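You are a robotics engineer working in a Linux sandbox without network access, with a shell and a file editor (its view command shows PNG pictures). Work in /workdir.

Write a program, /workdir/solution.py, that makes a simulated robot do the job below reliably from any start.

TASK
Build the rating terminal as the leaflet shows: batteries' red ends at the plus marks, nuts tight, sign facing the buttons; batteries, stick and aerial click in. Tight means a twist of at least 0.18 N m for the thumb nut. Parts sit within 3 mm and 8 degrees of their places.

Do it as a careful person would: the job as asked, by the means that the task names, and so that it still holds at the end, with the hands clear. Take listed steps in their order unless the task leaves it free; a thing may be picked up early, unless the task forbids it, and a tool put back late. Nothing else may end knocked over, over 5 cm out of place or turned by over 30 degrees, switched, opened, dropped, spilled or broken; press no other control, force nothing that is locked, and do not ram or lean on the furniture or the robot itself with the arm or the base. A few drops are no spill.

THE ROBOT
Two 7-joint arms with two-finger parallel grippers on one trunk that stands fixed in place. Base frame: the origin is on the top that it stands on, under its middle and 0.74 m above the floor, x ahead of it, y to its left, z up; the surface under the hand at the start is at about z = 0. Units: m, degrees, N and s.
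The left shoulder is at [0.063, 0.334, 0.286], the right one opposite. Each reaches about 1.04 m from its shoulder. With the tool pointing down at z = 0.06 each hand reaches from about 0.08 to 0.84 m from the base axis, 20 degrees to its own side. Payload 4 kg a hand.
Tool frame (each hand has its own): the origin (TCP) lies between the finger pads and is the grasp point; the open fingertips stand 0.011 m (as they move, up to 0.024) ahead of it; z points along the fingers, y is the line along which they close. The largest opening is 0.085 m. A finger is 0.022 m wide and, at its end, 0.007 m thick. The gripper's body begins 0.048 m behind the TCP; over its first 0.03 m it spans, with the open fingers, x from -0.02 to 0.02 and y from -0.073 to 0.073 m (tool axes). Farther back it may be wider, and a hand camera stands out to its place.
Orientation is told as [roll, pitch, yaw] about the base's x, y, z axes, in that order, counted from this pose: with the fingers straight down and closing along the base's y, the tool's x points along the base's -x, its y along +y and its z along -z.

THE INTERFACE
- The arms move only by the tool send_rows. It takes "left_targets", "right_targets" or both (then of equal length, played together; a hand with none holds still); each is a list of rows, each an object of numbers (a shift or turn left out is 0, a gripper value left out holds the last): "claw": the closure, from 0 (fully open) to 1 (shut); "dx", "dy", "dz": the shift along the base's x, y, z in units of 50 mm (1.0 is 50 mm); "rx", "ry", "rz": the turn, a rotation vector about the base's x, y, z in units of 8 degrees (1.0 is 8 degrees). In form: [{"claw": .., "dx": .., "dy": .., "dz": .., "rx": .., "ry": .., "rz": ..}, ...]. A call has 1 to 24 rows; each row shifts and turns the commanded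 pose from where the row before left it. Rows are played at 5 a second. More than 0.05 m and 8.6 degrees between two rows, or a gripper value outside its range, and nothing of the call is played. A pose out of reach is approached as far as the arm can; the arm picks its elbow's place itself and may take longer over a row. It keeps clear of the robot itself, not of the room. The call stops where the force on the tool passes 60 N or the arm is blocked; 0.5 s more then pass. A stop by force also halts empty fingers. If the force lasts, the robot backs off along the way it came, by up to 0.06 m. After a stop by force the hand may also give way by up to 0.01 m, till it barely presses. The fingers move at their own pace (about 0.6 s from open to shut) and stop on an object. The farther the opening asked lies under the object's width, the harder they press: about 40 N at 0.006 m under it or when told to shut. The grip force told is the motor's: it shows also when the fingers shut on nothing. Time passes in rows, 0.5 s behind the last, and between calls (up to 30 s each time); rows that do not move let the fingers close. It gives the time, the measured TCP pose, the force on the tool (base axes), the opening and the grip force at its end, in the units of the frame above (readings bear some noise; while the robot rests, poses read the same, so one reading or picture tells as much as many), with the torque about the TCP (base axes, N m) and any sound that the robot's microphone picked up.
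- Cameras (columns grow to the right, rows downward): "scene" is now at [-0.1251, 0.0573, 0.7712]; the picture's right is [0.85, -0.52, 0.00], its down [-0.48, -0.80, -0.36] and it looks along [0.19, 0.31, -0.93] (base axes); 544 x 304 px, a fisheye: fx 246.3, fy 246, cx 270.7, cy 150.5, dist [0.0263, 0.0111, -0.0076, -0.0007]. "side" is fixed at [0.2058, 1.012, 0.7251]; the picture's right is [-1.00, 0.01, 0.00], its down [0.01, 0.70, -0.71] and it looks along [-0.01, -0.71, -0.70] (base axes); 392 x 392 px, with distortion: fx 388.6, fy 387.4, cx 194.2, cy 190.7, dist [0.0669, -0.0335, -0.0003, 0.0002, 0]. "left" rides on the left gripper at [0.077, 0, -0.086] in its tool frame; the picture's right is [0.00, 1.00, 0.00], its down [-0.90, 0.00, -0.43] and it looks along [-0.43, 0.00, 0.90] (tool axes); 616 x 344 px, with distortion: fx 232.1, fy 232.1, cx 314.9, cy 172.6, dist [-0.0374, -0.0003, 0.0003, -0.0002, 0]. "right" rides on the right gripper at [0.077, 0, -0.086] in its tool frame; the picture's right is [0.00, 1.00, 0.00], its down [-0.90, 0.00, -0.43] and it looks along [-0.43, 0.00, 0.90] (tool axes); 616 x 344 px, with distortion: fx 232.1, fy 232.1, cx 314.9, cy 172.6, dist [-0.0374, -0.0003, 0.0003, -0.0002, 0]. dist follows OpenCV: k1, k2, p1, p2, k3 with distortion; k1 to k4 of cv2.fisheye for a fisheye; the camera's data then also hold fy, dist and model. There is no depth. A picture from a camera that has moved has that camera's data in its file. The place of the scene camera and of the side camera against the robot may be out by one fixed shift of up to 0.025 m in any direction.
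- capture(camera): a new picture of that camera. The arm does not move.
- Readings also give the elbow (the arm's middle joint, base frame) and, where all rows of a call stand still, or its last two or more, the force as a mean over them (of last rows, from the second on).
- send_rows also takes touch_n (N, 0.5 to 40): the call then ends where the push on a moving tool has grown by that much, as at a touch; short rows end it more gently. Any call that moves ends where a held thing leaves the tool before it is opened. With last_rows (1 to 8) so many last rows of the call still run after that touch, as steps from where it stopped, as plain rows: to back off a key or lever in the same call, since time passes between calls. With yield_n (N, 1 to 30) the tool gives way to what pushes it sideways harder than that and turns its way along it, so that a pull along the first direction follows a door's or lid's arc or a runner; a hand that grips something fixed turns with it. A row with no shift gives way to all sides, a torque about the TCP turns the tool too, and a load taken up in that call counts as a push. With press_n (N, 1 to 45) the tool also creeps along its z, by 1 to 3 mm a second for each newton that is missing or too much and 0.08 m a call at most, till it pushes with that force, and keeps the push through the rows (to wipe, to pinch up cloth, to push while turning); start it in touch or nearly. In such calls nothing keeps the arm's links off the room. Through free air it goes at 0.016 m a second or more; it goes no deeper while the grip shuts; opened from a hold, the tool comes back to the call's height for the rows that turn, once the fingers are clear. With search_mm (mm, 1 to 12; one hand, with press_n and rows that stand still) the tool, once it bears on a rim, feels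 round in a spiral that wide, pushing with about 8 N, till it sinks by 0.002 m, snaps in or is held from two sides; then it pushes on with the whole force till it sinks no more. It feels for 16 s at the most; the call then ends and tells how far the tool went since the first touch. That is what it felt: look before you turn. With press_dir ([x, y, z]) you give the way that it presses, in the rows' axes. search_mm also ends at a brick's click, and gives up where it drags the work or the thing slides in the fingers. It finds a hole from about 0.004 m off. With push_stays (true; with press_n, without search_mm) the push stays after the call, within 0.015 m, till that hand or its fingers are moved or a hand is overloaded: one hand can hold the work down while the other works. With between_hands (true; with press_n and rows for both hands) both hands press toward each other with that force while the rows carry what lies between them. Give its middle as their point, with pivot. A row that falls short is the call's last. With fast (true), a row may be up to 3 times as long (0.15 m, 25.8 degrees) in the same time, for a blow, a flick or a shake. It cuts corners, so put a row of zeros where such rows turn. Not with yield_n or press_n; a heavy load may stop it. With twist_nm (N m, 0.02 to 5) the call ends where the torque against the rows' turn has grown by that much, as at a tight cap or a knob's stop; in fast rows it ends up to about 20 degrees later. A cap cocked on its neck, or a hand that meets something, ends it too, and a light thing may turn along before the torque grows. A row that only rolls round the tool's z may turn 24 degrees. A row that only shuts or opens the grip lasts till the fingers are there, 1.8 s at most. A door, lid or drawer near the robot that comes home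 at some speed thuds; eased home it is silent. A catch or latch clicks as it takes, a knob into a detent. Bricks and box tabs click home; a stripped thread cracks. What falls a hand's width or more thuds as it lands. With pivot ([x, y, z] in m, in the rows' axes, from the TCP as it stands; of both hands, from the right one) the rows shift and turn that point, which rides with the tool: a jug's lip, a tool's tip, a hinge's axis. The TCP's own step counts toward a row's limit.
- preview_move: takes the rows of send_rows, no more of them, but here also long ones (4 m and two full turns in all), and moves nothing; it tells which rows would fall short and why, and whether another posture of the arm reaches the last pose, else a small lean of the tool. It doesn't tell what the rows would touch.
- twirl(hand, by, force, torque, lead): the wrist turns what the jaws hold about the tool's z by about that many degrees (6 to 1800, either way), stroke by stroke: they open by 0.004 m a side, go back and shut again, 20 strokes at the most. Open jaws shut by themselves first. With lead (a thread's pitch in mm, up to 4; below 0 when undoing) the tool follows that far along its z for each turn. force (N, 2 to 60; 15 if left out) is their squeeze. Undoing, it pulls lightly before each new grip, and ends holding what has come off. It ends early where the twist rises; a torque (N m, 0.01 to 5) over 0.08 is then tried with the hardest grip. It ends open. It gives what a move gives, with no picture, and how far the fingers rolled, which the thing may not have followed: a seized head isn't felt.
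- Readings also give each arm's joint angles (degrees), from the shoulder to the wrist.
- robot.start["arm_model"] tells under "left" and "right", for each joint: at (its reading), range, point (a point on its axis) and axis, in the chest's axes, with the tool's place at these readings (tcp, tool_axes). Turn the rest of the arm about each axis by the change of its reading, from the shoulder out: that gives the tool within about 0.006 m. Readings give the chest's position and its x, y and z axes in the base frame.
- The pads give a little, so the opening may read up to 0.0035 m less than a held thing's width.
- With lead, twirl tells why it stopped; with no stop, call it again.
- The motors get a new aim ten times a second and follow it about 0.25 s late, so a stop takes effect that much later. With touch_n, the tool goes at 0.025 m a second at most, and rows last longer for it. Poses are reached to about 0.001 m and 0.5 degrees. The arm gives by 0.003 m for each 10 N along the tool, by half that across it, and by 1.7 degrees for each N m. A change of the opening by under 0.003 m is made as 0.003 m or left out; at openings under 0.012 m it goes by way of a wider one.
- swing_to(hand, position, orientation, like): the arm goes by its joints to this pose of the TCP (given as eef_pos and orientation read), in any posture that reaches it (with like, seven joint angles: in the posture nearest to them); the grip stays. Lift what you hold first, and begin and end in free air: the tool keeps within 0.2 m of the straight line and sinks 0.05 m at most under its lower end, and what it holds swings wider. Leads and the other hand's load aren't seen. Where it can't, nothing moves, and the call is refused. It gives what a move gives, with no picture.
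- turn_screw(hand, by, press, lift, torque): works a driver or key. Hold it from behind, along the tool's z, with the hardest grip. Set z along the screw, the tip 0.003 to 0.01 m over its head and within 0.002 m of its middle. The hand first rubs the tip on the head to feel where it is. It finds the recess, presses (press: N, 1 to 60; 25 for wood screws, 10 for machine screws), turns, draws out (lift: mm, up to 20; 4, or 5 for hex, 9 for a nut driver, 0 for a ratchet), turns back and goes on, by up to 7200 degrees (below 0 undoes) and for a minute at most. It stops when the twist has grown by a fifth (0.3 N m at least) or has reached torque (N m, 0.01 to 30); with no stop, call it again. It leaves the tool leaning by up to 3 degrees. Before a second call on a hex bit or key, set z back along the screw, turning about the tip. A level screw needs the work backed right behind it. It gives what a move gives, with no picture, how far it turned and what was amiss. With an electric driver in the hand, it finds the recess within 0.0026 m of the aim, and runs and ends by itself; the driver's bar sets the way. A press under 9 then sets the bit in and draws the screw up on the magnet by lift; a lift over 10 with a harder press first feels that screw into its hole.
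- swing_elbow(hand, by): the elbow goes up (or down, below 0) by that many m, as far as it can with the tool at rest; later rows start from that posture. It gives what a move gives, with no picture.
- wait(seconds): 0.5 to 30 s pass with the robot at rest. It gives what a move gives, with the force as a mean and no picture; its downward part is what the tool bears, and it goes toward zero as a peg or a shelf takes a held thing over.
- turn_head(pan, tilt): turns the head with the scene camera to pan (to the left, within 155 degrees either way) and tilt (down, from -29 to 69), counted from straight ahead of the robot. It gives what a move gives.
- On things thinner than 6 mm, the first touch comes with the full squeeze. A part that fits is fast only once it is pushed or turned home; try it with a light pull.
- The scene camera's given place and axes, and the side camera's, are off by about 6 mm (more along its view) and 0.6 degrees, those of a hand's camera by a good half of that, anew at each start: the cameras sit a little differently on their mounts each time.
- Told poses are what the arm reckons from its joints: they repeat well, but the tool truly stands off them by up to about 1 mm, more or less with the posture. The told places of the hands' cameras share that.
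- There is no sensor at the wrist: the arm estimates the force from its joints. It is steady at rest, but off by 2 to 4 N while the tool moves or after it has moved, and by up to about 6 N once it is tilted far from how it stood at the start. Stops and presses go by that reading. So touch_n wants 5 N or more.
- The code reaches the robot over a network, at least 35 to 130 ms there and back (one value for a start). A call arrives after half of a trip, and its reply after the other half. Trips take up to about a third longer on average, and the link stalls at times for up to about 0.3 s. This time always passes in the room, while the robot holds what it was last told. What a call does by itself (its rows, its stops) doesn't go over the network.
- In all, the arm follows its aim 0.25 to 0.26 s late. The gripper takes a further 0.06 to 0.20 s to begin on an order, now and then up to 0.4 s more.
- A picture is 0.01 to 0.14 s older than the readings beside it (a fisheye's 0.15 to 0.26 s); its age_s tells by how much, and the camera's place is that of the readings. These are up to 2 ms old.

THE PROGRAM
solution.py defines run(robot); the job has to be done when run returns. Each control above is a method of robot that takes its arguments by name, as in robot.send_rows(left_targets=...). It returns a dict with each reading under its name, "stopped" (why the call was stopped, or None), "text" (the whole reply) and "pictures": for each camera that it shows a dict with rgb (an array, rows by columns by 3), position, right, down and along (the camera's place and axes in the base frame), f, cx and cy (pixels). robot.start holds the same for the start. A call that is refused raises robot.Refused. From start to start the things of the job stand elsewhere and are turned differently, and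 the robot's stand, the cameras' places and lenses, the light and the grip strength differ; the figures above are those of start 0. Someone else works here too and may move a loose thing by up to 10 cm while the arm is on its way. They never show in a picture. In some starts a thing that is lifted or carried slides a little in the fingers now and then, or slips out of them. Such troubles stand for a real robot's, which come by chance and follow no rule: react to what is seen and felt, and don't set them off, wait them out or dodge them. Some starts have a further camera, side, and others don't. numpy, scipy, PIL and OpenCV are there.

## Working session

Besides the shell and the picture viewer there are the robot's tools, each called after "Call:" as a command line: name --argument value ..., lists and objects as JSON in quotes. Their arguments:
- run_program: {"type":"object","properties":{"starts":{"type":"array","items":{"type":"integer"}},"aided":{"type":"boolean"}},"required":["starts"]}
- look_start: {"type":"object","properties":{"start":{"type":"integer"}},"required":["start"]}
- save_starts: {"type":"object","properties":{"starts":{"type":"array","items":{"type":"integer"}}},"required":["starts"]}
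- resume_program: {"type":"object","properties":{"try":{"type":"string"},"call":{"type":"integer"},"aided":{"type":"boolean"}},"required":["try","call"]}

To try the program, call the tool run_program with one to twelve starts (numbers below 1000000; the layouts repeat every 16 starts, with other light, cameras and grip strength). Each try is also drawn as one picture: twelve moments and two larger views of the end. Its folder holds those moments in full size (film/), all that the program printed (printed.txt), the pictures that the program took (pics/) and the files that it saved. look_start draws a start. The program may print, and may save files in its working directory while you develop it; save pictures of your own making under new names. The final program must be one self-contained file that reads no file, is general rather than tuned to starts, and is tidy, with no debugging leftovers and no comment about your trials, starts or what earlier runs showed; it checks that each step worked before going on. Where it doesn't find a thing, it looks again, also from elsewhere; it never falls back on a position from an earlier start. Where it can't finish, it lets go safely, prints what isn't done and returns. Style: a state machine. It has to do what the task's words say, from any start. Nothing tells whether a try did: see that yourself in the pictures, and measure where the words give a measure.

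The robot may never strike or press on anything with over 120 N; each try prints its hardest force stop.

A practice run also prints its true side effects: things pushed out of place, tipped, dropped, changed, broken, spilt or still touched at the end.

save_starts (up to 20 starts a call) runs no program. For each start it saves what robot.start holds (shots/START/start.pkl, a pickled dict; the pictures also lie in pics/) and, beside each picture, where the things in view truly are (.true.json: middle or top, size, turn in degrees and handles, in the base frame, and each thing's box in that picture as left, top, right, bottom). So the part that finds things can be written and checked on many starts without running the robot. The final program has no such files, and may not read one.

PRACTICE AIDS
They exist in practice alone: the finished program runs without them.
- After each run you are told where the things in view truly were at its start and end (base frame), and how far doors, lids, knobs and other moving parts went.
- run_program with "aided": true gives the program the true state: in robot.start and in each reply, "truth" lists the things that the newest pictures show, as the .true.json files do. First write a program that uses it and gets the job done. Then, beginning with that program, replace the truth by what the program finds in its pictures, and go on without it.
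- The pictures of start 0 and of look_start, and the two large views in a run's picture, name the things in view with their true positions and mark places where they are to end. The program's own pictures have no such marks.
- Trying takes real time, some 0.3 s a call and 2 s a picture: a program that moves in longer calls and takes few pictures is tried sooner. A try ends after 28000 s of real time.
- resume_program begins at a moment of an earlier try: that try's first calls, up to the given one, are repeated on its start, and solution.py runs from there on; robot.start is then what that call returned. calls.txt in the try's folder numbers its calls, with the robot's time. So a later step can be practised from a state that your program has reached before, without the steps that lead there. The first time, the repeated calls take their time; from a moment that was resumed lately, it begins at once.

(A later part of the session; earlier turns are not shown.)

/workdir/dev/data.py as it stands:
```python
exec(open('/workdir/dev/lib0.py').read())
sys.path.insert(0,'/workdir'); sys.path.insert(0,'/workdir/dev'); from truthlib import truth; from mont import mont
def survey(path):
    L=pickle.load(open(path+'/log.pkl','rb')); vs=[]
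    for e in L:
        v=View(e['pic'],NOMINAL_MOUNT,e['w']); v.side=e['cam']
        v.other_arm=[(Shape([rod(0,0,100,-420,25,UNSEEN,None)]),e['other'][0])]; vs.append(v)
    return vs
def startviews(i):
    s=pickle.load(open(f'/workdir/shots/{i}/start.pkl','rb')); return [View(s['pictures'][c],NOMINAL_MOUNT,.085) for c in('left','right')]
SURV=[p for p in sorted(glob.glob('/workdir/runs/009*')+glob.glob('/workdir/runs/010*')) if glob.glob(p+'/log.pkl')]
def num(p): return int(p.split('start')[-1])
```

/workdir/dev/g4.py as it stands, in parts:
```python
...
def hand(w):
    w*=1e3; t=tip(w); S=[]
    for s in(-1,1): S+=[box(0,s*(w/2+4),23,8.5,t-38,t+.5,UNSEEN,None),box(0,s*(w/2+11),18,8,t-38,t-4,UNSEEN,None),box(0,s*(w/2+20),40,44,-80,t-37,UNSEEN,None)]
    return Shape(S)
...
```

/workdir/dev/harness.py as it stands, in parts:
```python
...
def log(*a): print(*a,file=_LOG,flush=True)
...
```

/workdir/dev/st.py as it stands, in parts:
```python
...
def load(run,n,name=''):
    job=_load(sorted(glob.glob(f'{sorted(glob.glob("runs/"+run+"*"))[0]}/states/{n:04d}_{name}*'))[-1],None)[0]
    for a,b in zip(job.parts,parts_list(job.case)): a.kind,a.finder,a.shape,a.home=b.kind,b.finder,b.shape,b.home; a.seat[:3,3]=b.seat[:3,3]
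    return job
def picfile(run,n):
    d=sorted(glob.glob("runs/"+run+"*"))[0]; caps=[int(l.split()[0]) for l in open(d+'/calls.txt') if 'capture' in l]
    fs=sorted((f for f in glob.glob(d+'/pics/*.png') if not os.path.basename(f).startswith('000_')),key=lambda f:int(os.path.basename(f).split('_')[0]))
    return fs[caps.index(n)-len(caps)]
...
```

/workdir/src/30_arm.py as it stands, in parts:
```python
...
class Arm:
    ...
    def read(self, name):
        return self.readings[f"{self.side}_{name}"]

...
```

```bash
cd /workdir; cat > dev/lg.sh <<'E'
#!/bin/bash
# compact log of a run: lg.sh 019 [start]
cat /workdir/runs/$1_start${2:-*}/log.txt | sed 's/the \(left\|right\) tool went since the first touch//; s/stopped in row [0-9]* (\(left\|right\) hand)//; s/, or is held from two sides.*//; s/  */ /g; s/hardest press of base, trunk or arm so far:/HP/; s/stops so far:/st/; s/swing_to hand.*like/swing/; s/; the commanded pose is now the measured one//' | tr -d "{}'" | cut -c1-${W:-200}
E
W=190 dev/lg.sh 034 19 | sed -n 468,530p; sed -n 120,200p dev/harness.py
```

```text
 #855 swing r [ 34. 38. -26. 101. 21. 47. 94.] [ 0. -0. 0. 0. -0. -0. 0.] [ 0.4 0.2 -0.7]
 #856 swing r [ 28. 40. -37. 100. 31. 50. 86.] [-0. -0. -0. 0. 0. 0. -0.] [-0.3 0.4 0.2]
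 fit#860 held q=0.73 d [ 0.2 -0. 0.9] [ 0.2 0.7 -0. ]
 fit#860 guide q=0.94 d [ 0.3 -0.1 0. ] [-0. -0. -0.1]
 #862 1463.4 r 4 touch_n: 9 z 92.6 F [1.6, -1.1, 1.6] w 0.0128 39.8
 fit#863 held q=0.69 d [-0.2 0. -0.2] [0. 0.9 0. ]
 fit#863 guide q=0.93 d [ 0.2 0.1 -0. ] [0. 0.1 0. ]
 #865 1465.7 r 2 touch_n: 9 z 86.3 F [2.5, 0.1, 0.3] w 0.0128 40.3
[865 t=1465.7] insert short 10.3
 #866 1467.5 r 10 touch_n: 6 z 83.7 F [2.5, 0.0, 0.3] w 0.0128 39.5 : TOUCH
 #867 1468.7 r 3 press_n: 7 z 84.3 F [2.0, -2.6, 7.2] w 0.0128 39.9
 #868 1471.4 r 3 press_n: 10, search_mm: 3.5 z 77.4 F [2.9, -1.5, 1.8] w 0.0128 39.5 : [-0.001, -0.0002, -0.0068] heard: snap : it sank and bears again
[868 t=1471.4] release short 1.4
 ** CYCLE ok aerial tries 1 calls 47
 #869 1473.5 r 5  z 92.2 F [1.8, -2.7, -9.2] w 0.0128 39.4 st 1 : the arm was blocked
 !! SETBACK : the arm was blocked
[869 t=1473.5] recover 
 #870 1475.2 r wait seconds: 1 z 92.9 F [2.6, -4.4, -9.6] w 0.0128 39.8 st 1
 #871 1476.6 r 4  z 112.5 F [1.4, -0.2, -12.4] w 0.0128 39.9 st 1
 fit#872 held q=0.90 d [ 0.6 -0. 1.5] [ 0.3 3.6 -0.1]
 #874 1478.3 r 1  z 95.3 F [1.8, -0.1, -8.8] w 0.0128 39.9 st 2 : the arm was blocked
 !! SETBACK : the arm was blocked
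[874 t=1478.3] recover 
 #875 1480.0 r wait seconds: 1 z 96.0 F [1.7, -1.3, -10.7] w 0.0128 39.8 st 2
 #876 1481.4 r 4  z 111.0 F [0.9, -0.5, -10.7] w 0.0128 39.6 st 2
 fit#877 held q=0.90 d [ 0. -0. 0.4] [ 0.1 2.7 -0. ]
 #879 1483.2 r 1  z 99.0 F [2.4, -1.0, -8.7] w 0.0128 40.2 st 3 : the arm was blocked
 !! SETBACK : the arm was blocked
[879 t=1483.2] recover 
 #880 1484.9 r wait seconds: 1 z 98.2 F [1.2, 0.1, -9.9] w 0.0128 40.1 st 3
 #881 1486.3 r 4  z 118.4 F [1.2, -0.1, -11.4] w 0.0128 39.8 st 3
 fit#882 held q=0.90 d [ 0.2 -0. 0.6] [-0.1 3.4 0.1]
 #884 1487.9 r 3  z 120.8 F [1.1, -2.3, -11.6] w 0.0128 39.7 st 3
 #885 1488.8 r 1  z 106.7 F [2.8, -1.1, -9.9] w 0.0128 39.8 st 3
 #886 1490.4 r 1  z 112.5 F [2.2, 0.9, -10.0] w 0.0128 39.7 st 3
 !! SETBACK the right arm fell short
[886 t=1490.4] recover 
 #887 1492.0 r wait seconds: 1 z 114.1 F [0.7, 1.0, -9.0] w 0.0128 40.2 st 3
 #888 1494.0 r 4  z 124.7 F [1.8, -0.5, -10.0] w 0.0128 39.9 st 4 : the arm was blocked
 #889 1495.9 r 6  z 138.4 F [2.8, -2.8, -9.1] w 0.0128 39.7 right hand out of reach, approached as far as the arm can: row 6 (row 6: joint 4 at its end (1 is at the shoulder); short by 0.021
 #890 1498.7 r swing_to hand: right, position: [0.4604765568333942, -0.18108090525970172, 0.3307018449599543], orientation: [0.0, 0.0, -170.00000000019], like: [0.0, 10.0, 0.0, 100.0, 0.0, 7
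 fit#891 held q=0.90 d [ 0.1 -0.1 0.4] [ 2.1 0.9 -2. ]
 #893 1501.7 r 8  z 109.1 F [1.6, -0.7, -11.4] w 0.0128 39.6 st 6
 #894 1502.8 r 1  z 105.3 F [0.6, -1.6, -10.4] w 0.0128 40.2 st 6
 fit#895 held q=0.88 d [0.5 0. 1.2] [-1.6 2.9 1.9]
 fit#895 guide q=0.11 d [-0.4 1.6 -0. ] [-0. 0. 0.3]
 !! SETBACK the case is not where it was
[895 t=1502.8] recover 
 #896 1506.3 r wait seconds: 1 z 106.5 F [0.2, -2.2, -9.2] w 0.0128 39.7 st 6
 #897 1507.8 r 4  z 145.0 F [0.5, 0.3, -11.8] w 0.0128 39.4 st 6
[897 t=1507.8] find_case 
 noway right 0 ways [0.28 0.33 0.15] 93 -> [0.19 0.33 0.28] 214 [ 0.66 62.24 -151.1 0.68 80.84 -51.18] [ 75. 53. 18. 56. -26. 64. -142.]
 #899 1513.3 r 9  z 228.0 F [1.8, 0.9, -14.5] w 0.0128 39.6 st 6
 noway right 0 ways [0.29 0.28 0.23] 154 -> [0.25 0.37 0.24] -86 [ 0.69 86.92 -87.59 0.69 75.21 21.64] [ 63. 51. 4. 43. -18. 87. -86.]
 #902 1519.7 r 17  z 243.2 F [1.7, 0.7, 1.5] w 0.0 32.4 heard: thud, thud st 6 : the held thing left the tool
 !! SETBACK : the held thing left the tool
 cpu 5
[902 t=1519.7] recover 
 #903 1521.4 r wait seconds: 1 z 243.1 F [1.9, 0.5, 1.5] w 0.0 32.3 st 6
 #904 1523.4 r 1  z 241.1 F [1.1, 1.6, 0.6] w 0.008 0.0 st 6
[904 t=1523.4] find_case 
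 #906 1527.6 r 16  z 328.1 F [2.1, -0.2, 0.7] w 0.008 0.1 st 6
 #907 1528.4 r 1  z 332.2 F [1.9, -1.0, -0.4] w 0.008 0.1 st 6
    t=job.part; arm=job.arm
    if _left(job) and getattr(t,'armed',True):
        t.dropped=getattr(t,'dropped',0)+1; t.armed=False; t.t0=job.robot.n; job.misfits=0
        rng=np.random.default_rng(int(abs(job.case.pose[0,3])*1e7)+job.parts.index(t)*10+t.dropped)
        t.__dict__.setdefault('origin',t.centre); u=np.clip(rng.uniform(-.25,1.25),0,1); c=t.origin*(1-u)+carry(job.seat(t),t.shape.middle)*u
        now=carry(arm.pose@job.held,t.shape.middle); goal=moved(arm.aim,(c-now)*(1,1,0)+rng.normal(size=3)*(.006,.006,0)+(0,0,rng.uniform(-.02,.0)))
        with contextlib.suppress(Setback): job.go(moved(goal,(0,0,max(0,.062-carry(goal@job.held,t.shape.corners)[:,2].min())*(u>.5))))
        log('  ** DROP',t.name,arm.pose[:3,3]*1e3)
        arm.grip(arm.width+.012); job.robot.wait(seconds=.5); arm.grip(0); raise Setback('forced drop')
    return _bring(job)
def _again(job):
    t=job.part; log(f'  ** CYCLE ok {t.name} tries {t.tries} calls {job.robot.n-getattr(t,"t0",0)}')
    if not _left(job): return None
    job.arm.line(moved(job.arm.aim,.05*EZ),.01); t.tries=0; t.armed=True; return job.bring
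def release(job): return (getattr(job.part,'dropped',0) and _again(job)) or _release(job)
def tighten(job): return (getattr(job.part,'dropped',0) and _again(job)) or _tighten(job)
def _p(arm):
    if not (_JOB and _STATE=='insert' and _left(_JOB[0])): _p2c(arm)
def choose(job):
    t=next((t for t in job.parts if not t.fitted),None)
    if t is not None and getattr(t,'dropped',0) and t.tries>PATIENCE-2 and job.held is None:
        log('  ** CYCLE FAILED',t.name); t.fitted=t.inspected=True
    return _choose(job)
Job.bring,Job.release,Job.tighten,Job.choose,Arm.press_to_click=bring,release,tighten,choose,_p
```

```bash
cd /workdir; grep -n -A6 "def fingertip" src/*.py | cut -c1-200; for s in 20 21 24; do echo == $s; W=150 dev/lg.sh 034 $s | awk '/DROP sign/{p=1} p' | grep -v "swing\|fit#\|approach\|recover\|noway" | head -70; done | cut -c1-150 | head -150
```

```text
src/15_models.py:87:def fingertip(width):
src/15_models.py-88-    """How far the fingertips stand ahead of the TCP at this opening."""
src/15_models.py-89-    return np.sqrt(0.0575 ** 2 - (width / 2 - 0.0057) ** 2) - 0.033
src/15_models.py-90-
src/15_models.py-91-
src/15_models.py-92-def finger_shape(width, matched=False):
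src/15_models.py-93-    """The fingers as their own camera sees them: to match with a picture, or to hide what is behind."""
== 20
 ** DROP sign [358.76 108. 132.26]
 #1691 2567.8 r wait seconds: 0.5 z 134.3 F [2.0, 0.9, -0.1] w 0.016 0.0
 #1692 2568.7 r 1  z 134.3 F [1.9, 0.9, 0.0] w 0.0 25.4
 !! SETBACK forced drop
 #1693 2570.3 r wait seconds: 1 z 134.3 F [1.9, 1.0, -0.1] w 0.0 25.5
[1695 t=2573.1] seek sign 
 cpu 6
[1719 t=2601.8] pick [356.11 34.24 46.47] tip90 | counter sign [ 0.9 -0.2 0.5] t90 
 move left STAGE [420. 2.5 35. ] cost 2.4 tilt 0,0 open 16,16 [ 0.46 38.94 127.12]
 #1725 2611.4 l 1  z 80.1 F [1.0, -4.0, -0.7] w 0.004 28.1
[1734 t=2623.4] set_down 
 #1737 2628.4 l 24 touch_n: 6 z 68.1 F [0.9, -2.5, -0.8] w 0.004 27.9 : TOUCH
[1753 t=2650.6] pick [419.56 39.38 34.69] tip89 | counter sign [ 1.4 -1.4 0.3] t90 
 move left seat cost 12.3 tilt 44,45 open 16,16 [ 0.34 54.92 18.33]
 #1759 2658.1 l 1  z 48.8 F [2.8, -3.6, 0.9] w 0.004 27.9
 #1769 2672.5 l 4 touch_n: 9 z 133.9 F [1.9, -3.7, 0.5] w 0.004 27.4
 #1772 2674.5 l 2 touch_n: 9 z 128.7 F [2.9, -4.5, 1.2] w 0.004 27.9
[1772 t=2674.5] insert short 17.7
 #1773 2676.1 l 14 touch_n: 6 z 124.9 F [1.6, -4.0, 1.3] w 0.004 28.2 : TOUCH
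 #1774 2677.2 l 3 press_n: 7 z 124.9 F [1.2, -3.8, 6.9] w 0.004 27.9
 #1775 2681.6 l 3 press_n: 10, search_mm: 3.5 z 111.1 F [1.7, -3.7, 0.6] w 0.004 27.6 : [0.0005, -0.0016, -0.014] : it sank and bears again
[1775 t=2681.6] release short 0.1
 ** CYCLE ok sign tries 2 calls 88
 ** DROP sign [360.86 268.38 159.55]
 #1782 2689.1 r wait seconds: 0.5 z 331.2 F [0.8, -0.4, 1.1] w 0.04 0.1
 #1783 2690.1 l 1  z 159.6 F [1.7, -3.7, 0.1] w 0.0 26.0
 !! SETBACK forced drop
 #1784 2691.7 r wait seconds: 1 z 331.2 F [0.7, -0.4, 1.1] w 0.04 0.1
[1786 t=2694.2] seek sign 
 cpu 7
[1803 t=2721.0] pick [438.42 242.13 1.57] tip90 | counter sign [ 1.6 -0.1 0.4] t90 
 move right STAGE [ 536.48 -182.75 2. ] cost 9.0 tilt 0,0 open 82,82 [ 0.48 34.52 -50.55]
 #1809 2732.2 r 1  z 16.9 F [1.0, 0.2, 0.9] w 0.07 31.3
[1818 t=2746.2] set_down 
 #1821 2751.2 r 24 touch_n: 6 z 17.1 F [-0.4, 0.4, 2.0] w 0.07 32.0 : TOUCH
 cpu 6
[1831 t=2760.0] pick [143.95 220.1 1.37] tip91 | counter sign [ 1.1 -0.1 0.6] t90 
 move right STAGE [ 471.52 -145.25 2. ] cost 9.3 tilt 1,0 open 82,82 [ 0.48 34.61 129.55]
 #1837 2770.4 r 1  z 18.0 F [1.2, 0.6, 1.2] w 0.07 31.9
 !! SETBACK the right arm fell short
 #1845 2782.3 r wait seconds: 1 z 111.0 F [0.4, 0.9, 0.0] w 0.07 31.7
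[1851 t=2793.3] set_down 
 #1854 2798.5 r 24 touch_n: 6 z 18.0 F [1.9, -0.1, 1.1] w 0.07 32.0 : TOUCH
 cpu 6
[1864 t=2810.9] pick [144.82 196.5 1.08] tip88 | counter sign [ 1.2 -0.5 0.9] t90 
 move right STAGE [ 541.5 -164. 2. ] cost 11.0 tilt 2,0 open 82,82 [ 0.48 34.5 -20.52]
 #1871 2827.4 r 1  z 17.3 F [0.5, 0.4, 0.6] w 0.07 31.9
[1878 t=2838.5] set_down 
 #1881 2840.8 r 24 touch_n: 6 z 37.7 F [1.1, 0.7, 1.5] w 0.0272 2.5 : the held thing left the tool
 cpu 5
[1890 t=2848.4] pick [143.21 196.03 1.38] tip90 | counter sign [ 0.8 -1. 0.6] t90 
 move right STAGE [106.5 196. 2. ] cost 10.2 tilt 0,0 open 82,82 [ 0.53 42.44 -80.87]
 #1896 2864.5 r 1  z 28.0 F [0.1, -1.2, 15.7] w 0.0 21.7
 !! SETBACK the sign is not in the hand
 #1900 2867.9 r wait seconds: 1 z 28.2 F [0.5, 1.1, 4.2] w 0.0 22.0
[1902 t=2870.9] seek sign 
 cpu 6
[1918 t=2893.0] pick [144.67 235.32 0.97] tip90 | counter sign [ 1.3 -0.3 1. ] t90 
 move right STAGE [106.5 196. 2. ] cost 12.7 tilt 0,0 open 82,82 [ 0.53 42.44 99.13]
 #1924 2903.5 r 1  z 17.6 F [-0.4, 0.6, 1.4] w 0.07 31.9
 #1930 2910.0 r 24  z 151.7 F [-0.2, 0.2, -0.3] w 0.0 25.8 : the held thing left the tool
 !! SETBACK : the held thing left the tool
 #1931 2911.6 r wait seconds: 1 z 151.6 F [-0.3, 0.2, -0.2] w 0.0 26.1
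[1933 t=2913.9] seek sign 
 cpu 8
 cpu 8
[1982 t=2973.3] pick [260.27 90.21 26.77] tip104 | counter sign [1.7 0.8 0.2] t105 
 move right STAGE [ 485.25 -196.48 2. ] cost 7.9 tilt 15,0 open 82,82 [ 0.48 34.62 39.46]
 #1988 2986.6 r 1  z 42.6 F [2.3, 0.5, 1.0] w 0.0696 31.9
[1995 t=2997.2] set_down 
== 21
 ** DROP sign [356.2 -14.4 119.86]
 #1365 2097.8 r wait seconds: 0.5 z 121.0 F [0.3, 0.2, 1.5] w 0.016 0.1
 #1366 2098.8 r 1  z 121.0 F [0.3, 0.2, 1.5] w 0.0 35.6
 !! SETBACK forced drop
 #1367 2100.3 r wait seconds: 1 z 121.0 F [0.4, 0.2, 1.5] w 0.0 34.9
[1369 t=2102.7] seek sign 
 cpu 11
[1409 t=2166.0] pick [419.01 -12.96 16.23] tip116 | counter sign [-1. 1. 1.8] t115 
 move left STAGE [504. -30.5 2. ] cost 4.4 tilt 26,0 open 82,82 [ 0.6 51.88 131.91]
 #1418 2188.5 l 1  z 30.1 F [-2.8, -0.7, 1.3] w 0.07 43.2
[1427 t=2203.4] set_down 
 #1430 2208.5 l 24 touch_n: 6 z 18.0 F [0.2, -0.1, 2.6] w 0.07 43.9 : TOUCH
 cpu 5
[1447 t=2232.5] pick [504.88 -68.69 1.13] tip89 | counter sign [0.1 2.7 0.9] t90 
 move right seat cost 18.6 tilt 44,45 open 82,82 [ 0.65 84.05 129.63]
 #1453 2242.4 r 1  z 20.5 F [1.1, 0.9, 2.5] w 0.07 44.1
 #1466 2261.6 r 5 touch_n: 9 z 104.9 F [1.2, 3.0, 0.7] w 0.07 44.0
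 #1469 2263.4 r 2 touch_n: 9 z 98.7 F [0.0, 1.9, 1.9] w 0.07 43.4
[1469 t=2263.4] insert short 16.6
 #1470 2266.8 r 14 touch_n: 6 z 81.4 F [-0.1, -0.1, 5.4] w 0.07 43.9
[1470 t=2266.8] release short -0.7
 ** CYCLE ok sign tries 2 calls 109
 ** DROP sign [302.37 169.45 124.97]
 #1475 2272.2 r wait seconds: 0.5 z 126.3 F [0.4, 0.8, 1.9] w 0.0828 0.1
 #1476 2273.6 r 1  z 126.2 F [0.4, 0.8, 2.0] w 0.0 32.6
 !! SETBACK forced drop
 #1477 2275.1 r wait seconds: 1 z 126.2 F [0.4, 0.8, 1.9] w 0.0 33.0
[1479 t=2277.4] seek sign 
 cpu 7
 cpu 10
[1496 t=2304.3] pick [304.96 169.62 46.11] tip90 | counter sign [-1. 4.4 -2.1] t78 
 move right STAGE [ 497.25 -112.48 2. ] cost 5.1 tilt 2,0 open 85,85 [ 0.52 40.5 121.27]
 #1502 2320.5 r 1  z 60.1 F [-1.1, 0.2, 1.2] w 0.0707 44.3
 !! SETBACK the sign is not in the hand
 #1504 2322.1 r wait seconds: 1 z 60.1 F [-1.1, 0.1, 1.1] w 0.0707 43.8
[1506 t=2324.6] seek sign 
 cpu 5
 cpu 8
[1521 t=2343.5] pick [303.05 170.63 43.31] tip78 | counter sign [-0. 1.4 0.7] t78 
 move right STAGE [548.48 -98.75 2. ] cost 3.1 tilt 12,0 open 82,82 [ 0.52 40.66 121.22]
 #1529 2364.8 r 1  z 58.0 F [-0.7, 0.2, 2.2] w 0.07 43.5
[1535 t=2375.8] set_down 
 #1538 2380.8 r 24 touch_n: 6 z 17.2 F [-0.7, 0.1, 2.9] w 0.07 43.7 : TOUCH
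 cpu 5
[1547 t=2392.0] pick [515.97 -80.66 1.29] tip90 | counter sign [0. 0.7 0.7] t90 
 move right STAGE [483.52 -61.25 2. ] cost 10.8 tilt 0,0 open 82,82 [ 0.52 40.73 -58.69]
 #1555 2409.2 r 1  z 27.9 F [0.3, 2.1, 16.0] w 0.0 33.7
 !! SETBACK the sign is not in the hand
 #1559 2412.3 r wait seconds: 1 z 28.1 F [1.4, 2.0, 4.9] w 0.0 34.1
[1561 t=2415.0] seek sign 
 cpu 5
[1576 t=2434.1] pick [527.32 -61.8 1.17] tip89 | counter sign [0.7 0.8 0.8] t90 
 move right STAGE [495.52 -61.25 2. ] cost 11.2 tilt 2,0 open 82,82 [ 0.54 43.7 123.73]
 #1583 2449.9 r 1  z 18.5 F [0.0, 0.8, 1.7] w 0.07 43.6
[1590 t=2459.8] set_down 
 #1593 2465.0 r 24 touch_n: 6 z 18.3 F [-1.7, 0.5, 0.2] w 0.07 43.4 : TOUCH
 cpu 6
[1604 t=2479.0] pick [528.42 -79.98 1.1 ] tip90 | counter sign [-0.4 1. 0.9] t90 
 move right STAGE [560.48 -98.75 2. ] cost 12.5 tilt 0,0 open 82,82 [ 0.53 42.11 121.84]
 #1610 2489.1 r 1  z 17.2 F [1.6, -0.9, 0.8] w 0.07 43.6
[1618 t=2499.7] set_down 
 #1621 2504.7 r 24 touch_n: 6 z 17.8 F [-1.4, 0.5, 2.0] w 0.07 44.2 : TOUCH
 cpu 4
[1630 t=2511.3] pick [515.65 -79.7 1.61] tip89 | counter sign [0.4 0.7 0.4] t90 
 move right STAGE [483.52 -61.25 2. ] cost 9.4 tilt 2,0 open 82,82 [ 0.52 40.73 121.31]
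 #1636 2525.3 r 1  z 17.5 F [-1.1, 0.8, 0.6] w 0.07 43.9
[1642 t=2533.2] set_down 
 #1645 2538.5 r 24 touch_n: 6 z 17.5 F [-1.6, 1.1, 2.1] w 0.07 43.3 : TOUCH
 cpu 5
[1656 t=2553.1] pick [517.08 -80.95 1.27] tip89 | counter sign [-0.1 1. 0.7] t90 
== 24
 ** DROP sign [297.42 163.07 137.23]
 #1484 2342.5 r wait seconds: 0.5 z 138.5 F [2.1, -0.9, 3.8] w 0.016 0.0
 #1485 2343.5 r 1  z 138.5 F [2.0, -1.0, 3.9] w 0.004 42.0
 !! SETBACK forced drop
 #1486 2345.0 r wait seconds: 1 z 138.5 F [2.0, -1.0, 4.0] w 0.004 41.6
 #1493 2349.9 r 4 touch_n: 9 z 139.2 F [2.0, -0.2, 4.6] w 0.004 42.0
 #1496 2352.1 r 2 touch_n: 9 z 138.3 F [1.6, -1.2, 3.1] w 0.004 41.8 : TOUCH
```

```bash
cd /workdir; grep -n "SIGN\|^TRAY\|^AERIAL\|^STICK" -A1 src/15_models.py | cut -c1-190; sed -n '/^class Small/,$p' src/25_finding.py | cut -c1-190
```

```text
70:STICK = Shape([box(0, 0, 12, 4.5, 0, 9, (165, 165, 170)), box(0, 0, 17.4, 8.6, 9, 41.7, PAINTS["purple"], "all")])
71:AERIAL = Shape([rod(0, 0, 6.3, 0, 28, BLACK, "all"), cone(0, 0, 6.3, 3.9, 28, 79, BLACK)])
72:SIGN = Shape([box(0, 0, 70, 4, 0, 75, PAINTS["blue"], "all")])
73-LEAFLET = Shape([box(0, 75 + 6.5 * k, 434, 194 - 13 * k, 22.5 * k, 22.5 * k + 22.5, UNSEEN, None) for k in range(12)])
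class Small:
    """How a small painted thing is found.

    rests are the ways it can lie: (axis, degrees about it, how usual that is, mm that it sinks into a hole).
    """

    def __init__(self, shape, rests):
        self.shape = shape
        self.ways = [(turn(EZ, yaw) @ turn(axis, degrees), usual, sum(sunk) * MM) for axis, degrees, usual, *sunk in rests
                     for yaw in ([0] if shape.round.all() and degrees % 180 == 0 else range(0, 360, 15))]

    def traced(self, evidence, pose):
        """The pose shifted to where the views have its edges, and how well they match there."""
        shifts = np.array([(x, y, 0) for x in range(-6, 7) for y in range(-6, 7) if x * x + y * y < 40]) * 1.1 * MM
        matches = [Edges(view, self.shape, pose, evidence.known + view.hiding) for view in evidence.views]
        support = sum(edges.support(pose, shifts) for edges in matches) / (sum(edges.weights.sum() for edges in matches) + 10)
        return moved(pose, shifts[support.argmax()]), support.max()

    def guesses(self, evidence, spot):
        """The ways of lying near a spot that the views back best, by its paint or by its edges, and how usual they are."""
        ways = [(resting(self.shape, attitude, spot, z - sunk), usual) for z in levels(evidence.known, spot)
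                for attitude, usual, sunk in self.ways if z >= sunk]
        poses, usual = (np.array(column) for column in zip(*ways))
        for step, share in ((6 * MM, 0.3), (4 * MM, 0.45), (2 * MM, 0.6)):
            tried = np.array([shift(x * step, y * step, 0) for x in (-1, 0, 1) for y in (-1, 0, 1)])[None] @ poses[:, None]
            scores = evidence.backing(self.shape, tried.reshape(-1, 4, 4))[1].reshape(len(poses), -1)
            if scores.max() <= 0:
                return []
            keep = scores.max(1) > share * scores.max()
            poses, usual = tried[keep, scores.argmax(1)[keep]], usual[keep]
        painted = scores.max(1)[keep] * usual
        traced, supports = zip(*(self.traced(evidence, pose) for pose in poses))
        return ([(traced[k], usual[k]) for k in np.argsort(-usual * supports)[:8]]
                + [(poses[k], usual[k]) for k in {*np.argsort(-painted)[:3], np.lexsort((painted, usual))[-1]}])

    def credit(self, evidence, pose):
        """What else speaks for a pose, as a factor."""
        return 1

    def confirm(self, evidence, guesses):
        """The best of the guesses after refining them by their edges, and its merit (0 to 1)."""
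        def judged(usual, T, quality):
            inner = carry(T, (self.shape.corners + self.shape.middle) / 2)
            if np.mean(np.min([shape.gap(carry(inverse(pose), inner)) for shape, pose in known], 0) < -1.5 * MM) > 0.35:
                return Finding(-np.inf, 0, usual, T)
            share, pixels = evidence.cover(self.shape, T)
            return Finding(usual * pixels * (0.5 + quality) * self.credit(evidence, T), (quality + share) / 2, usual, T)

        views, known = evidence.views, evidence.known
        found = [judged(usual, *fit(views, self.shape, T, known, slack((4, 4, 0.8), (1.5, 1.5, 8)), (4, 3, 3, 2, 2, 1.5)))
                 for T, usual in guesses if views and evidence.backing(self.shape, T[None])[0][0] > -0.2]
        for _, _, usual, T in sorted(found, key=lambda finding: -finding.score)[:2]:
            found.append(judged(usual, *refit(views, self.shape, T, known, slack((2, 2, 0.5), (1, 1, 8)))))
            found.append(judged(0.88 * usual, *fit(views, self.shape, T, known, slack(4, 12), (5, 4, 4, 3, 3, 3, 2, 2, 1.5))))
        best = max(found, key=lambda finding: finding.score, default=Finding(0, 0, 0, None))
        return best.pose, best.merit

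    def at(self, evidence, spot, *more):
        evidence = evidence.around(spot)
        return self.confirm(evidence, self.guesses(evidence, spot) + list(more))

    def near(self, evidence, pose):
        """Its pose if it is about where it was, else None."""
        pose, merit = self.at(evidence, carry(pose, self.shape.tinted[-1][1].mean(0)), (pose, 0.93))
        return pose if merit > 0.45 else None

    def find(self, evidence, where):
        """Its pose if it lies within the mask, else None."""
        tone, points = self.shape.tinted[-1][:2]
        thinnest, middling, _ = np.sort(np.ptp(points, axis=0))
        size = int(np.clip(0.7 * min(middling, 3 * thinnest) / CELL, 2, 5))
        heights = (0.007, 0.02, 0.033, 0.046)
        plans = np.array([cv2.blur(plan - ~where, (size, size)) * (1 + cv2.GaussianBlur(plan.clip(0), (0, 0), 0.3 * middling / CELL))
                          for plan in (evidence.plan(tone, z, where) for z in heights)])
        pose, best = None, 0.35
        for _ in range(6):
            k, i, j = np.unravel_index(plans.argmax(), plans.shape)
            if plans[k, i, j] <= 0 or best > 0.6:
                break
            plans[:, max(i - 4, 0):i + 5, max(j - 4, 0):j + 5] = -1
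            T, merit = self.at(evidence, GRID[i, j] + heights[k] * EZ)
            if merit > best:
                pose, best = T, merit
        return pose


class Marked(Small):
    """How a flat block is found: of the four poses that have the same outline, the one that has its marks where they show.

    marks(evidence, pose) tells how well they do so.
    """

    def __init__(self, shape, rests, marks):
        super().__init__(shape, rests)
        self.marks = marks

    def look_alikes(self, pose):
        middle = frame(None, self.shape.solids[-1].middle)
        return [pose] + [pose @ middle @ turn(axis, 180) @ inverse(middle) for axis in (EZ, EY, EX)]

    def credit(self, evidence, pose):
        return 1 + 0.1 * max(self.marks(evidence, T) for T in self.look_alikes(pose))

    def righted(self, evidence, pose):
        poses = self.look_alikes(pose)
        return poses[np.argmax([self.marks(evidence, T) - 0.1 * rank - 0.2 * (T[2, 2] < pose[2, 2] - 1)
                                for rank, T in enumerate(poses)])]

    def confirm(self, evidence, guesses):
        pose, merit = super().confirm(evidence, guesses)
        return pose if pose is None else self.righted(evidence, pose), merit

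    def near(self, evidence, pose):
        found = super().near(evidence, pose)
        return found if found is None else self.righted(evidence, min(self.look_alikes(found), key=lambda T: apart(T, pose)[1]))


def sign_print(evidence, T):
    """How well the views show the sign's yellow stars and its white words on the blue; 0 if none shows its face."""
    total = 0
    for heights, palest_blue, weight in ((range(58, 70, 2), -0.16, 1), (range(29, 48, 3), -0.36, 0.5)):
        points, votes = carry(T, np.array([[(x, -2.1, z) for x in range(-26, 27, 2)] for z in heights]) * MM), []
        for view, (seen, _) in zip(evidence.views, evidence.ballots(points, "blue")):
            if seen.mean() > 0.5 and seen.any(1).all() and unit(points.mean((0, 1)) - view.eye) @ T[:3, 1] > 0.25:
                red, _, blue = np.moveaxis(view.sample(view.project(points)), -1, 0)
                paleness = np.percentile(np.where(seen, (red - blue) / (blue + 10), -1), 80, axis=1).max()
                votes.append(np.clip(5 * (paleness - palest_blue), -1, 1))
        total += weight * sum(votes) / (len(votes) + 0.1)
    return total


def stick_plug(evidence, T):
    """How well the views show the plug of a stick that lies on the bare table; 0 where they cannot tell."""
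    total, count = evidence.votes(carry(T, np.array([[(x, 0, z) for x in (-3, 0, 3) for z in (2, 3.5, 5)]]) * MM), "any")
    return total.sum() / (count.sum() + 3) * (abs(T[2, 2]) < 0.7)
```

```bash
cd /workdir; W=130 dev/lg.sh 034 24 | awk '/DROP sign/{p=1} p' | grep -v "swing" | head -62; ls runs/034_start24/states | tail -12 | tr '\n' ' '
```

```text
 ** DROP sign [297.42 163.07 137.23]
 #1484 2342.5 r wait seconds: 0.5 z 138.5 F [2.1, -0.9, 3.8] w 0.016 0.0
 #1485 2343.5 r 1  z 138.5 F [2.0, -1.0, 3.9] w 0.004 42.0
 !! SETBACK forced drop
[1485 t=2343.5] recover 
 #1486 2345.0 r wait seconds: 1 z 138.5 F [2.0, -1.0, 4.0] w 0.004 41.6
 fit#1488 held q=0.85 d [0.9 0.2 1. ] [ 0.1 0.8 -0.6]
 fit#1491 held q=0.86 d [1.2 0.6 1.5] [ 0.7 0.4 -1.7]
 fit#1491 guide q=0.96 d [-0.2 5.4 -0.1] [-0.1 -0.1 1.1]
 #1493 2349.9 r 4 touch_n: 9 z 139.2 F [2.0, -0.2, 4.6] w 0.004 42.0
 fit#1494 held q=0.65 d [ 1.6 -0.1 1.9] [-0.5 0. 0.5]
 fit#1494 guide q=0.97 d [ 0. 0.2 -0.1] [-0.1 -0.1 -0. ]
 #1496 2352.1 r 2 touch_n: 9 z 138.3 F [1.6, -1.2, 3.1] w 0.004 41.8 : TOUCH
 !! SETBACK the sign hangs lower than it seemed
[1496 t=2352.1] recover 
 #1497 2353.7 r wait seconds: 1 z 138.3 F [1.7, -1.2, 2.8] w 0.004 41.8
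 fit#1499 held q=0.85 d [ 0.1 -0.1 0.5] [0.3 1.2 0.2]
 fit#1502 held q=0.87 d [0.5 0.1 0.3] [ 0.4 -0.3 -0.6]
 fit#1502 guide q=0.97 d [ 0. -0.1 -0.1] [-0.1 -0.1 0. ]
 #1504 2358.3 r 4 touch_n: 9 z 147.0 F [1.3, -0.2, 2.0] w 0.004 41.6
 fit#1505 held q=0.89 d [ 1. -0. 0.8] [0.1 0.5 0.1]
 fit#1505 guide q=0.96 d [-0.3 0.4 -0.1] [-0.1 -0.1 -0. ]
 #1507 2360.2 r 2 touch_n: 9 z 143.1 F [2.5, -1.7, 2.3] w 0.004 41.9
[1507 t=2360.2] insert short 17.2
 #1508 2362.4 r 14 touch_n: 6 z 137.2 F [1.2, 0.5, 1.7] w 0.004 41.7 : TOUCH
 #1509 2363.6 r 3 press_n: 7 z 137.2 F [0.6, 1.0, 6.6] w 0.004 42.2
 #1510 2380.3 r 3 press_n: 10, search_mm: 3.5 z 136.3 F [0.2, 3.3, 8.5] w 0.004 41.4 : [0.0005, -0.0004, -0.0009]
 !! SETBACK the sign did not go in
[1511 t=2381.1] recover 
 #1512 2382.7 r wait seconds: 1 z 136.3 F [0.2, 4.0, 5.2] w 0.004 41.5
 fit#1514 held q=0.72 d [-0.3 -0.1 -0.6] [-0.1 -0.8 -0.5]
 fit#1517 held q=0.68 d [-0.1 -0.2 -0.2] [ 0.6 -0.1 0.5]
 fit#1517 guide q=0.97 d [-0.3 -0.2 -0. ] [-0.1 -0.1 -0. ]
 #1519 2387.3 r 4 touch_n: 9 z 147.1 F [1.2, 0.6, 3.0] w 0.004 41.8
 fit#1520 held q=0.69 d [ 0.2 -0.1 0.2] [-0.2 -0.8 -0. ]
 fit#1520 guide q=0.97 d [ 0.2 0.2 -0.1] [-0.1 -0.1 -0. ]
 #1522 2389.2 r 2 touch_n: 9 z 146.5 F [2.8, -2.3, 10.0] w 0.004 42.6
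[1522 t=2389.2] insert short 21.2
 #1523 2390.8 r 14 touch_n: 6 z 146.3 F [2.8, -1.1, 3.6] w 0.004 42.2 : TOUCH
 #1524 2391.9 r 3 press_n: 7 z 146.5 F [1.6, -1.5, 6.9] w 0.004 42.1
 #1525 2408.9 r 3 press_n: 10, search_mm: 3.5 z 144.7 F [1.5, -0.4, 9.1] w 0.004 41.7 : [0.0004, -0.0003, -0.0019]
 !! SETBACK the sign did not go in
[1527 t=2410.4] recover 
 #1528 2412.0 r wait seconds: 1 z 144.5 F [0.8, 0.3, 5.3] w 0.004 41.7
 fit#1530 held q=0.61 d [-0.5 0.4 -0.2] [ 0.4 -1.4 -0.5]
 fit#1530 held q=0.74 d [-0.9 0.1 0.4] [ 1.2 -1.4 0.1]
 !! SETBACK no grasp takes the sign further
[1530 t=2413.3] recover 
 #1531 2417.1 r wait seconds: 1 z 184.3 F [1.9, 1.1, 1.3] w 0.004 41.9
 fit#1532 held q=0.59 d [-0.2 -0.1 0.3] [ 0.8 -0.1 0.7]
 fit#1532 held q=0.61 d [-0.1 -0.4 1.2] [1.2 1.2 1.4]
 !! SETBACK no grasp takes the sign further
[1532 t=2417.1] recover 
 #1533 2422.1 r wait seconds: 1 z 184.3 F [2.0, 1.2, 1.1] w 0.004 42.1
 fit#1534 held q=0.60 d [-0. -0.3 0.3] [0.6 0.9 1.2]
 fit#1534 held q=0.72 d [-0.9 0.1 0.5] [-0.9 -1.5 -0.2]
 !! SETBACK no grasp takes the sign further
[1534 t=2422.1] recover 
 #1535 2425.8 r wait seconds: 1 z 184.3 F [2.0, 1.2, 1.2] w 0.004 42.6
 fit#1536 held q=0.68 d [-0.8 -0.2 -0.4] [-1.1 0.6 -0.3]
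 !! SETBACK no grasp takes the sign further
[1536 t=2425.8] recover 
1527_recover.pkl 1530_recover.pkl 1532_recover.pkl 1534_recover.pkl 1536_recover.pkl 1538_recover.pkl 1540_recover.pkl 1542_recover.pkl 1544_recover.pkl 1546_recover.pkl 1548_recover.pkl 1550_finish.pkl 
```

```bash
cd /workdir; W=140 dev/lg.sh 034 20 | awk '/DROP aerial/{n++} n>=2' | awk '/DROP sign/{exit} 1' | grep -v "swing\|fit#\|recover\|wait" | head -90
```

```text
 ** DROP aerial [361.22 112.95 112.3 ]
 #1234 1979.5 r 1  z 112.4 F [1.2, 0.0, 0.3] w 0.0 25.9
 !! SETBACK forced drop
[1237 t=1983.9] seek aerial 
 !! SETBACK the aerial was not found
[1243 t=1988.5] seek aerial 
 !! SETBACK the aerial was not found
[1278 t=2022.7] seek aerial 
[1315 t=2062.1] approach aerial 
[1333 t=2092.3] seek aerial 
 !! SETBACK the aerial was not found
[1369 t=2126.3] seek aerial 
 !! SETBACK the aerial was not found
[1412 t=2171.6] seek aerial 
[1458 t=2226.5] approach aerial 
[1468 t=2245.4] seek aerial 
 cpu 6
[1475 t=2253.3] approach aerial 
 noway left 0 ways [-0.07 -0.16 0.22] 142 -> [0.24 0.66 0.33] 240 [ 0.56 67.72 66.23 0.52 78.69 -1.39] [ 84. 35. -34. 81. 20. 70. -82.]
 !! SETBACK the left arm has no way there
 cpu 4
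[1477 t=2271.1] approach aerial 
 !! SETBACK no grasp takes the aerial further
 cpu 9
[1485 t=2289.1] draw_out 
[1494 t=2297.9] seek aerial 
 !! SETBACK the aerial was not found
[1534 t=2340.5] seek aerial 
 !! SETBACK the aerial was not found
 cpu 4
[1574 t=2386.5] seek aerial 
 !! SETBACK the aerial was not found
[1617 t=2436.1] seek aerial 
 cpu 5
[1657 t=2481.2] approach aerial 
 noway right 0 ways [ 0.46 -0.28 0.33] 190 -> [-0.15 0.07 0.13] 261 [ 0.54 79.63 3.44 0.54 67.32 -26.68] [ 9. 13. 4. 87. -1. 80. 4.]
 !! SETBACK the right arm has no way there
 cpu 14
[1665 t=2511.3] approach aerial 
 noway right 0 ways [ 0.46 -0.28 0.33] 190 -> [-0.15 0.07 0.13] 261 [ 0.54 79.63 3.15 0.54 67.32 -26.68] [12. 13. 7. 87. -2. 80. 5.]
 !! SETBACK the right arm has no way there
 cpu 14
[1668 t=2527.9] approach aerial 
 noway right 0 ways [ 0.46 -0.28 0.33] 190 -> [-0.18 0.06 0.11] 83 [ 0.54 79.61 3.15 0.57 76.48 139.75] [12. 13. 7. 87. -2. 80. 5.]
 !! SETBACK the right arm has no way there
 cpu 18
 ** CYCLE FAILED aerial
[1671 t=2548.5] approach sign 
[1678 t=2554.3] pick [379.5 -23.97 49.85] tip0 | counter sign [ 0.5 -1. 0.2] t0 
 move right seat cost 0.0 tilt 0,0 open 16,16 [ 0.67 72.72 25.41]
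 #1684 2562.1 r 1  z 88.9 F [0.1, 0.9, 0.4] w 0.004 28.8
```

```bash
cd /workdir; ls runs/034_start20 | head; grep -rh -i "aerial\|antenna" runs/034_start20/printed.txt | head -5; grep -n "^GRID\|^CELL\|^TRUNK\|^WALL" -A2 src/*.py | cut -c1-220; cat dev/st.py; ls runs/034_start20/pics | wc -l
```

```text
calls.txt
elbow.txt
film
film.png
log.txt
pics
printed.txt
solution.py
states
src/15_models.py:74:WALL = Shape([box(0, -500, 3000, 1000, -500, 1500, UNSEEN, None)])
src/15_models.py-75-PLATE_REST = Shape([box(0, 100, 136, 276, -100, 100, UNSEEN, None)])  # in the frame of the board that lies on it
src/15_models.py-76-FOOTPRINT = np.concatenate([points for points, _ in box(0, 0, 270, 140, 0, 7, UNSEEN, "top").outline(10 * MM)])
src/15_models.py:77:TRUNK = Shape([rod(0, 0, 51, 0, 50, UNSEEN, None), rod(0, 0, 44, 50, 88, UNSEEN, None), box(-21, 0, 158, 56, 86, 109, UNSEEN, None),
src/15_models.py-78-               box(-25, 0, 85, 34, 109, 400, UNSEEN, None), box(-90, 0, 140, 150, 400, 850, UNSEEN, None)]
src/15_models.py-79-              + [rod(60, side * 330, 48, 0, 340, UNSEEN, None) for side in SIDES])
--
src/25_finding.py:5:CELL = 0.004
src/25_finding.py:6:GRID = np.stack(np.meshgrid(np.arange(-0.06, 0.7, CELL), np.arange(-0.8, 1.12, CELL), [0.0], indexing="ij"), -1)[:, :, 0]
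src/25_finding.py-7-
src/25_finding.py-8-
# load a saved state offline:  job=load('runs/012_start0', 74)
import glob,sys,os
_cwd=os.getcwd(); os.makedirs('/tmp/st',exist_ok=True); os.chdir('/tmp/st'); __name__='dev'
for f in sorted(glob.glob('/workdir/src/*.py'))+['/workdir/dev/harness.py']: exec(compile(open(f).read(),f,'exec'))
os.chdir('/workdir'); sys.path.insert(0,'dev'); from mont import mont
import json
fit=_fit
def load(run,n,name=''):
    job=_load(sorted(glob.glob(f'{sorted(glob.glob("runs/"+run+"*"))[0]}/states/{n:04d}_{name}*'))[-1],None)[0]
    for a,b in zip(job.parts,parts_list(job.case)): a.kind,a.finder,a.shape,a.home=b.kind,b.finder,b.shape,b.home; a.seat[:3,3]=b.seat[:3,3]
    return job
def picfile(run,n):
    d=sorted(glob.glob("runs/"+run+"*"))[0]; caps=[int(l.split()[0]) for l in open(d+'/calls.txt') if 'capture' in l]
    fs=sorted((f for f in glob.glob(d+'/pics/*.png') if not os.path.basename(f).startswith('000_')),key=lambda f:int(os.path.basename(f).split('_')[0]))
    return fs[caps.index(n)-len(caps)]
def pic(run,n,job,w=None):
    f=picfile(run,n); p=json.load(open(f[:-3]+'json')); p['rgb']=cv2.imread(f)[:,:,::-1].copy()
    a=job.left if 'left' in f else job.right; v=View(p,a.mount,a.width if w is None else w,a.offset); return v
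def overlay(v,items,others=(),s=3,size=None,centre=None):
    im=cv2.resize(np.clip(v.rgb,0,255).astype(np.uint8)[:,:,::-1],None,fx=s,fy=s,interpolation=cv2.INTER_CUBIC).copy()
    for (sh,T),col in zip(items,[(255,0,255),(0,255,0),(255,255,0),(0,255,255)]*9):
        e=Edges(v,sh,T,[b for b in list(others)+list(items) if b[1] is not T]+v.hiding)
        for p in v.project(carry(T,e.points)): cv2.circle(im,tuple(np.round((p*s+(s-1)/2)*8).astype(int)),7,col,-1,cv2.LINE_AA,3)
    if size:
        c=v.project(carry(items[0][1],items[0][0].middle) if centre is None else centre)*s; im=cv2.getRectSubPix(im,(size*s,size*s),(float(round(c[0])),float(round(c[1]))))
    return im
def mload(i,pat='*choose*',k=0): return _load(sorted(glob.glob(f'/tmp/mock{i}/states/{pat}'))[k],None)[0]
def top(job,extra=(),s=700):
    im=np.full((int(.8*s),int(1.3*s),3),255,np.uint8); P=lambda p:np.round(np.c_[(0.85-p[:,1])*s,(0.7-p[:,0])*s]).astype(np.int32)
    for (sh,T),col in [(b,(0,0,0)) for b in job.bodies()+job.rest]+[(b,(0,0,255)) for b in extra]:
        if sh is WALL: continue
        for so in (sh.solids if sh is TRUNK else [None]):
            cv2.polylines(im,[cv2.convexHull(P(carry(T,so.corners() if so else sh.corners)))],True,col,1,cv2.LINE_AA)
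        if sh is CASE:
            for p in P(carry(T,[(-.113,.036,0),(.113,.036,0)])): cv2.circle(im,tuple(map(int,p)),4,col,-1)
    return im
def calviews(run,side):
    d=sorted(glob.glob("runs/"+run+"*"))[0]; S=sorted(glob.glob(d+'/states/*')); a=int(os.path.basename([s for s in S if 'calibrate' in s][-1])[:4]); b=int(os.path.basename([s for s in S if 'find_parts' in s][-1])[:4])
    job=load(run,a,'calibrate'); caps=[int(l.split()[0]) for l in open(d+'/calls.txt') if 'capture' in l and a<int(l.split()[0])<=b and side in picfile(run,int(l.split()[0]))]
    return job,[pic(run,n,job,w) for n,w in zip(caps,(.085,.03,.06,.015))]
def state(run,name,k=0): return load(run,int(os.path.basename(sorted(glob.glob(f'{sorted(glob.glob("runs/"+run+"*"))[0]}/states/*{name}*'))[k])[:4]),name)
exec(open('/workdir/dev/data.py').read().split('def truth')[0].split('\n',99)[0]) if 0 else None
def true_things(i):
    out=[]
    for f in sorted(glob.glob(f'/workdir/shots/{i%16}/pics/*true.json')):
        j=json.load(open(f))
        for t in (j if isinstance(j,list) else j['things']):
            if not any(u['name']==t['name'] and u['centre']==t['centre'] for u in out): out.append(t)
    return out
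def true_tray(i):
    t=[t for t in true_things(i) if 'sign' in t['name']][0]; return level(*t['centre'][:2],0,t['yaw'])@shift(0,-.085,0)
798
```

```bash
cd /workdir; cat > /tmp/q.py <<'E'
exec(open('/workdir/dev/st.py').read())
job=load('034_start20',1242) if 0 else None
import glob
print([os.path.basename(s) for s in sorted(glob.glob('runs/034_start20/states/1[23]*'))])
caps=[int(l.split()[0]) for l in open('runs/034_start20/calls.txt') if 'capture' in l]
ns=[n for n in caps if 1237<n<1335]; print(ns)
ims=[cv2.imread(picfile('034_start20',n)) for n in ns[:2]+ns[-2:]]
cv2.imwrite('/tmp/a.png',np.vstack([np.hstack(ims[:2]),np.hstack(ims[2:])]))
E
python /tmp/q.py
```

```text
['1205_pick.pkl', '1219_align.pkl', '1225_insert.pkl', '1228_release.pkl', '1234_recover.pkl', '1237_choose.pkl', '1243_choose.pkl', '1243_recover.pkl', '1278_choose.pkl', '1278_recover.pkl', '1369_choose.pkl', '1369_recover.pkl']
[1240, 1243, 1247, 1250, 1253, 1256, 1265, 1268, 1271, 1278, 1285, 1288, 1291, 1294, 1304, 1307, 1312, 1315, 1330, 1333]
```

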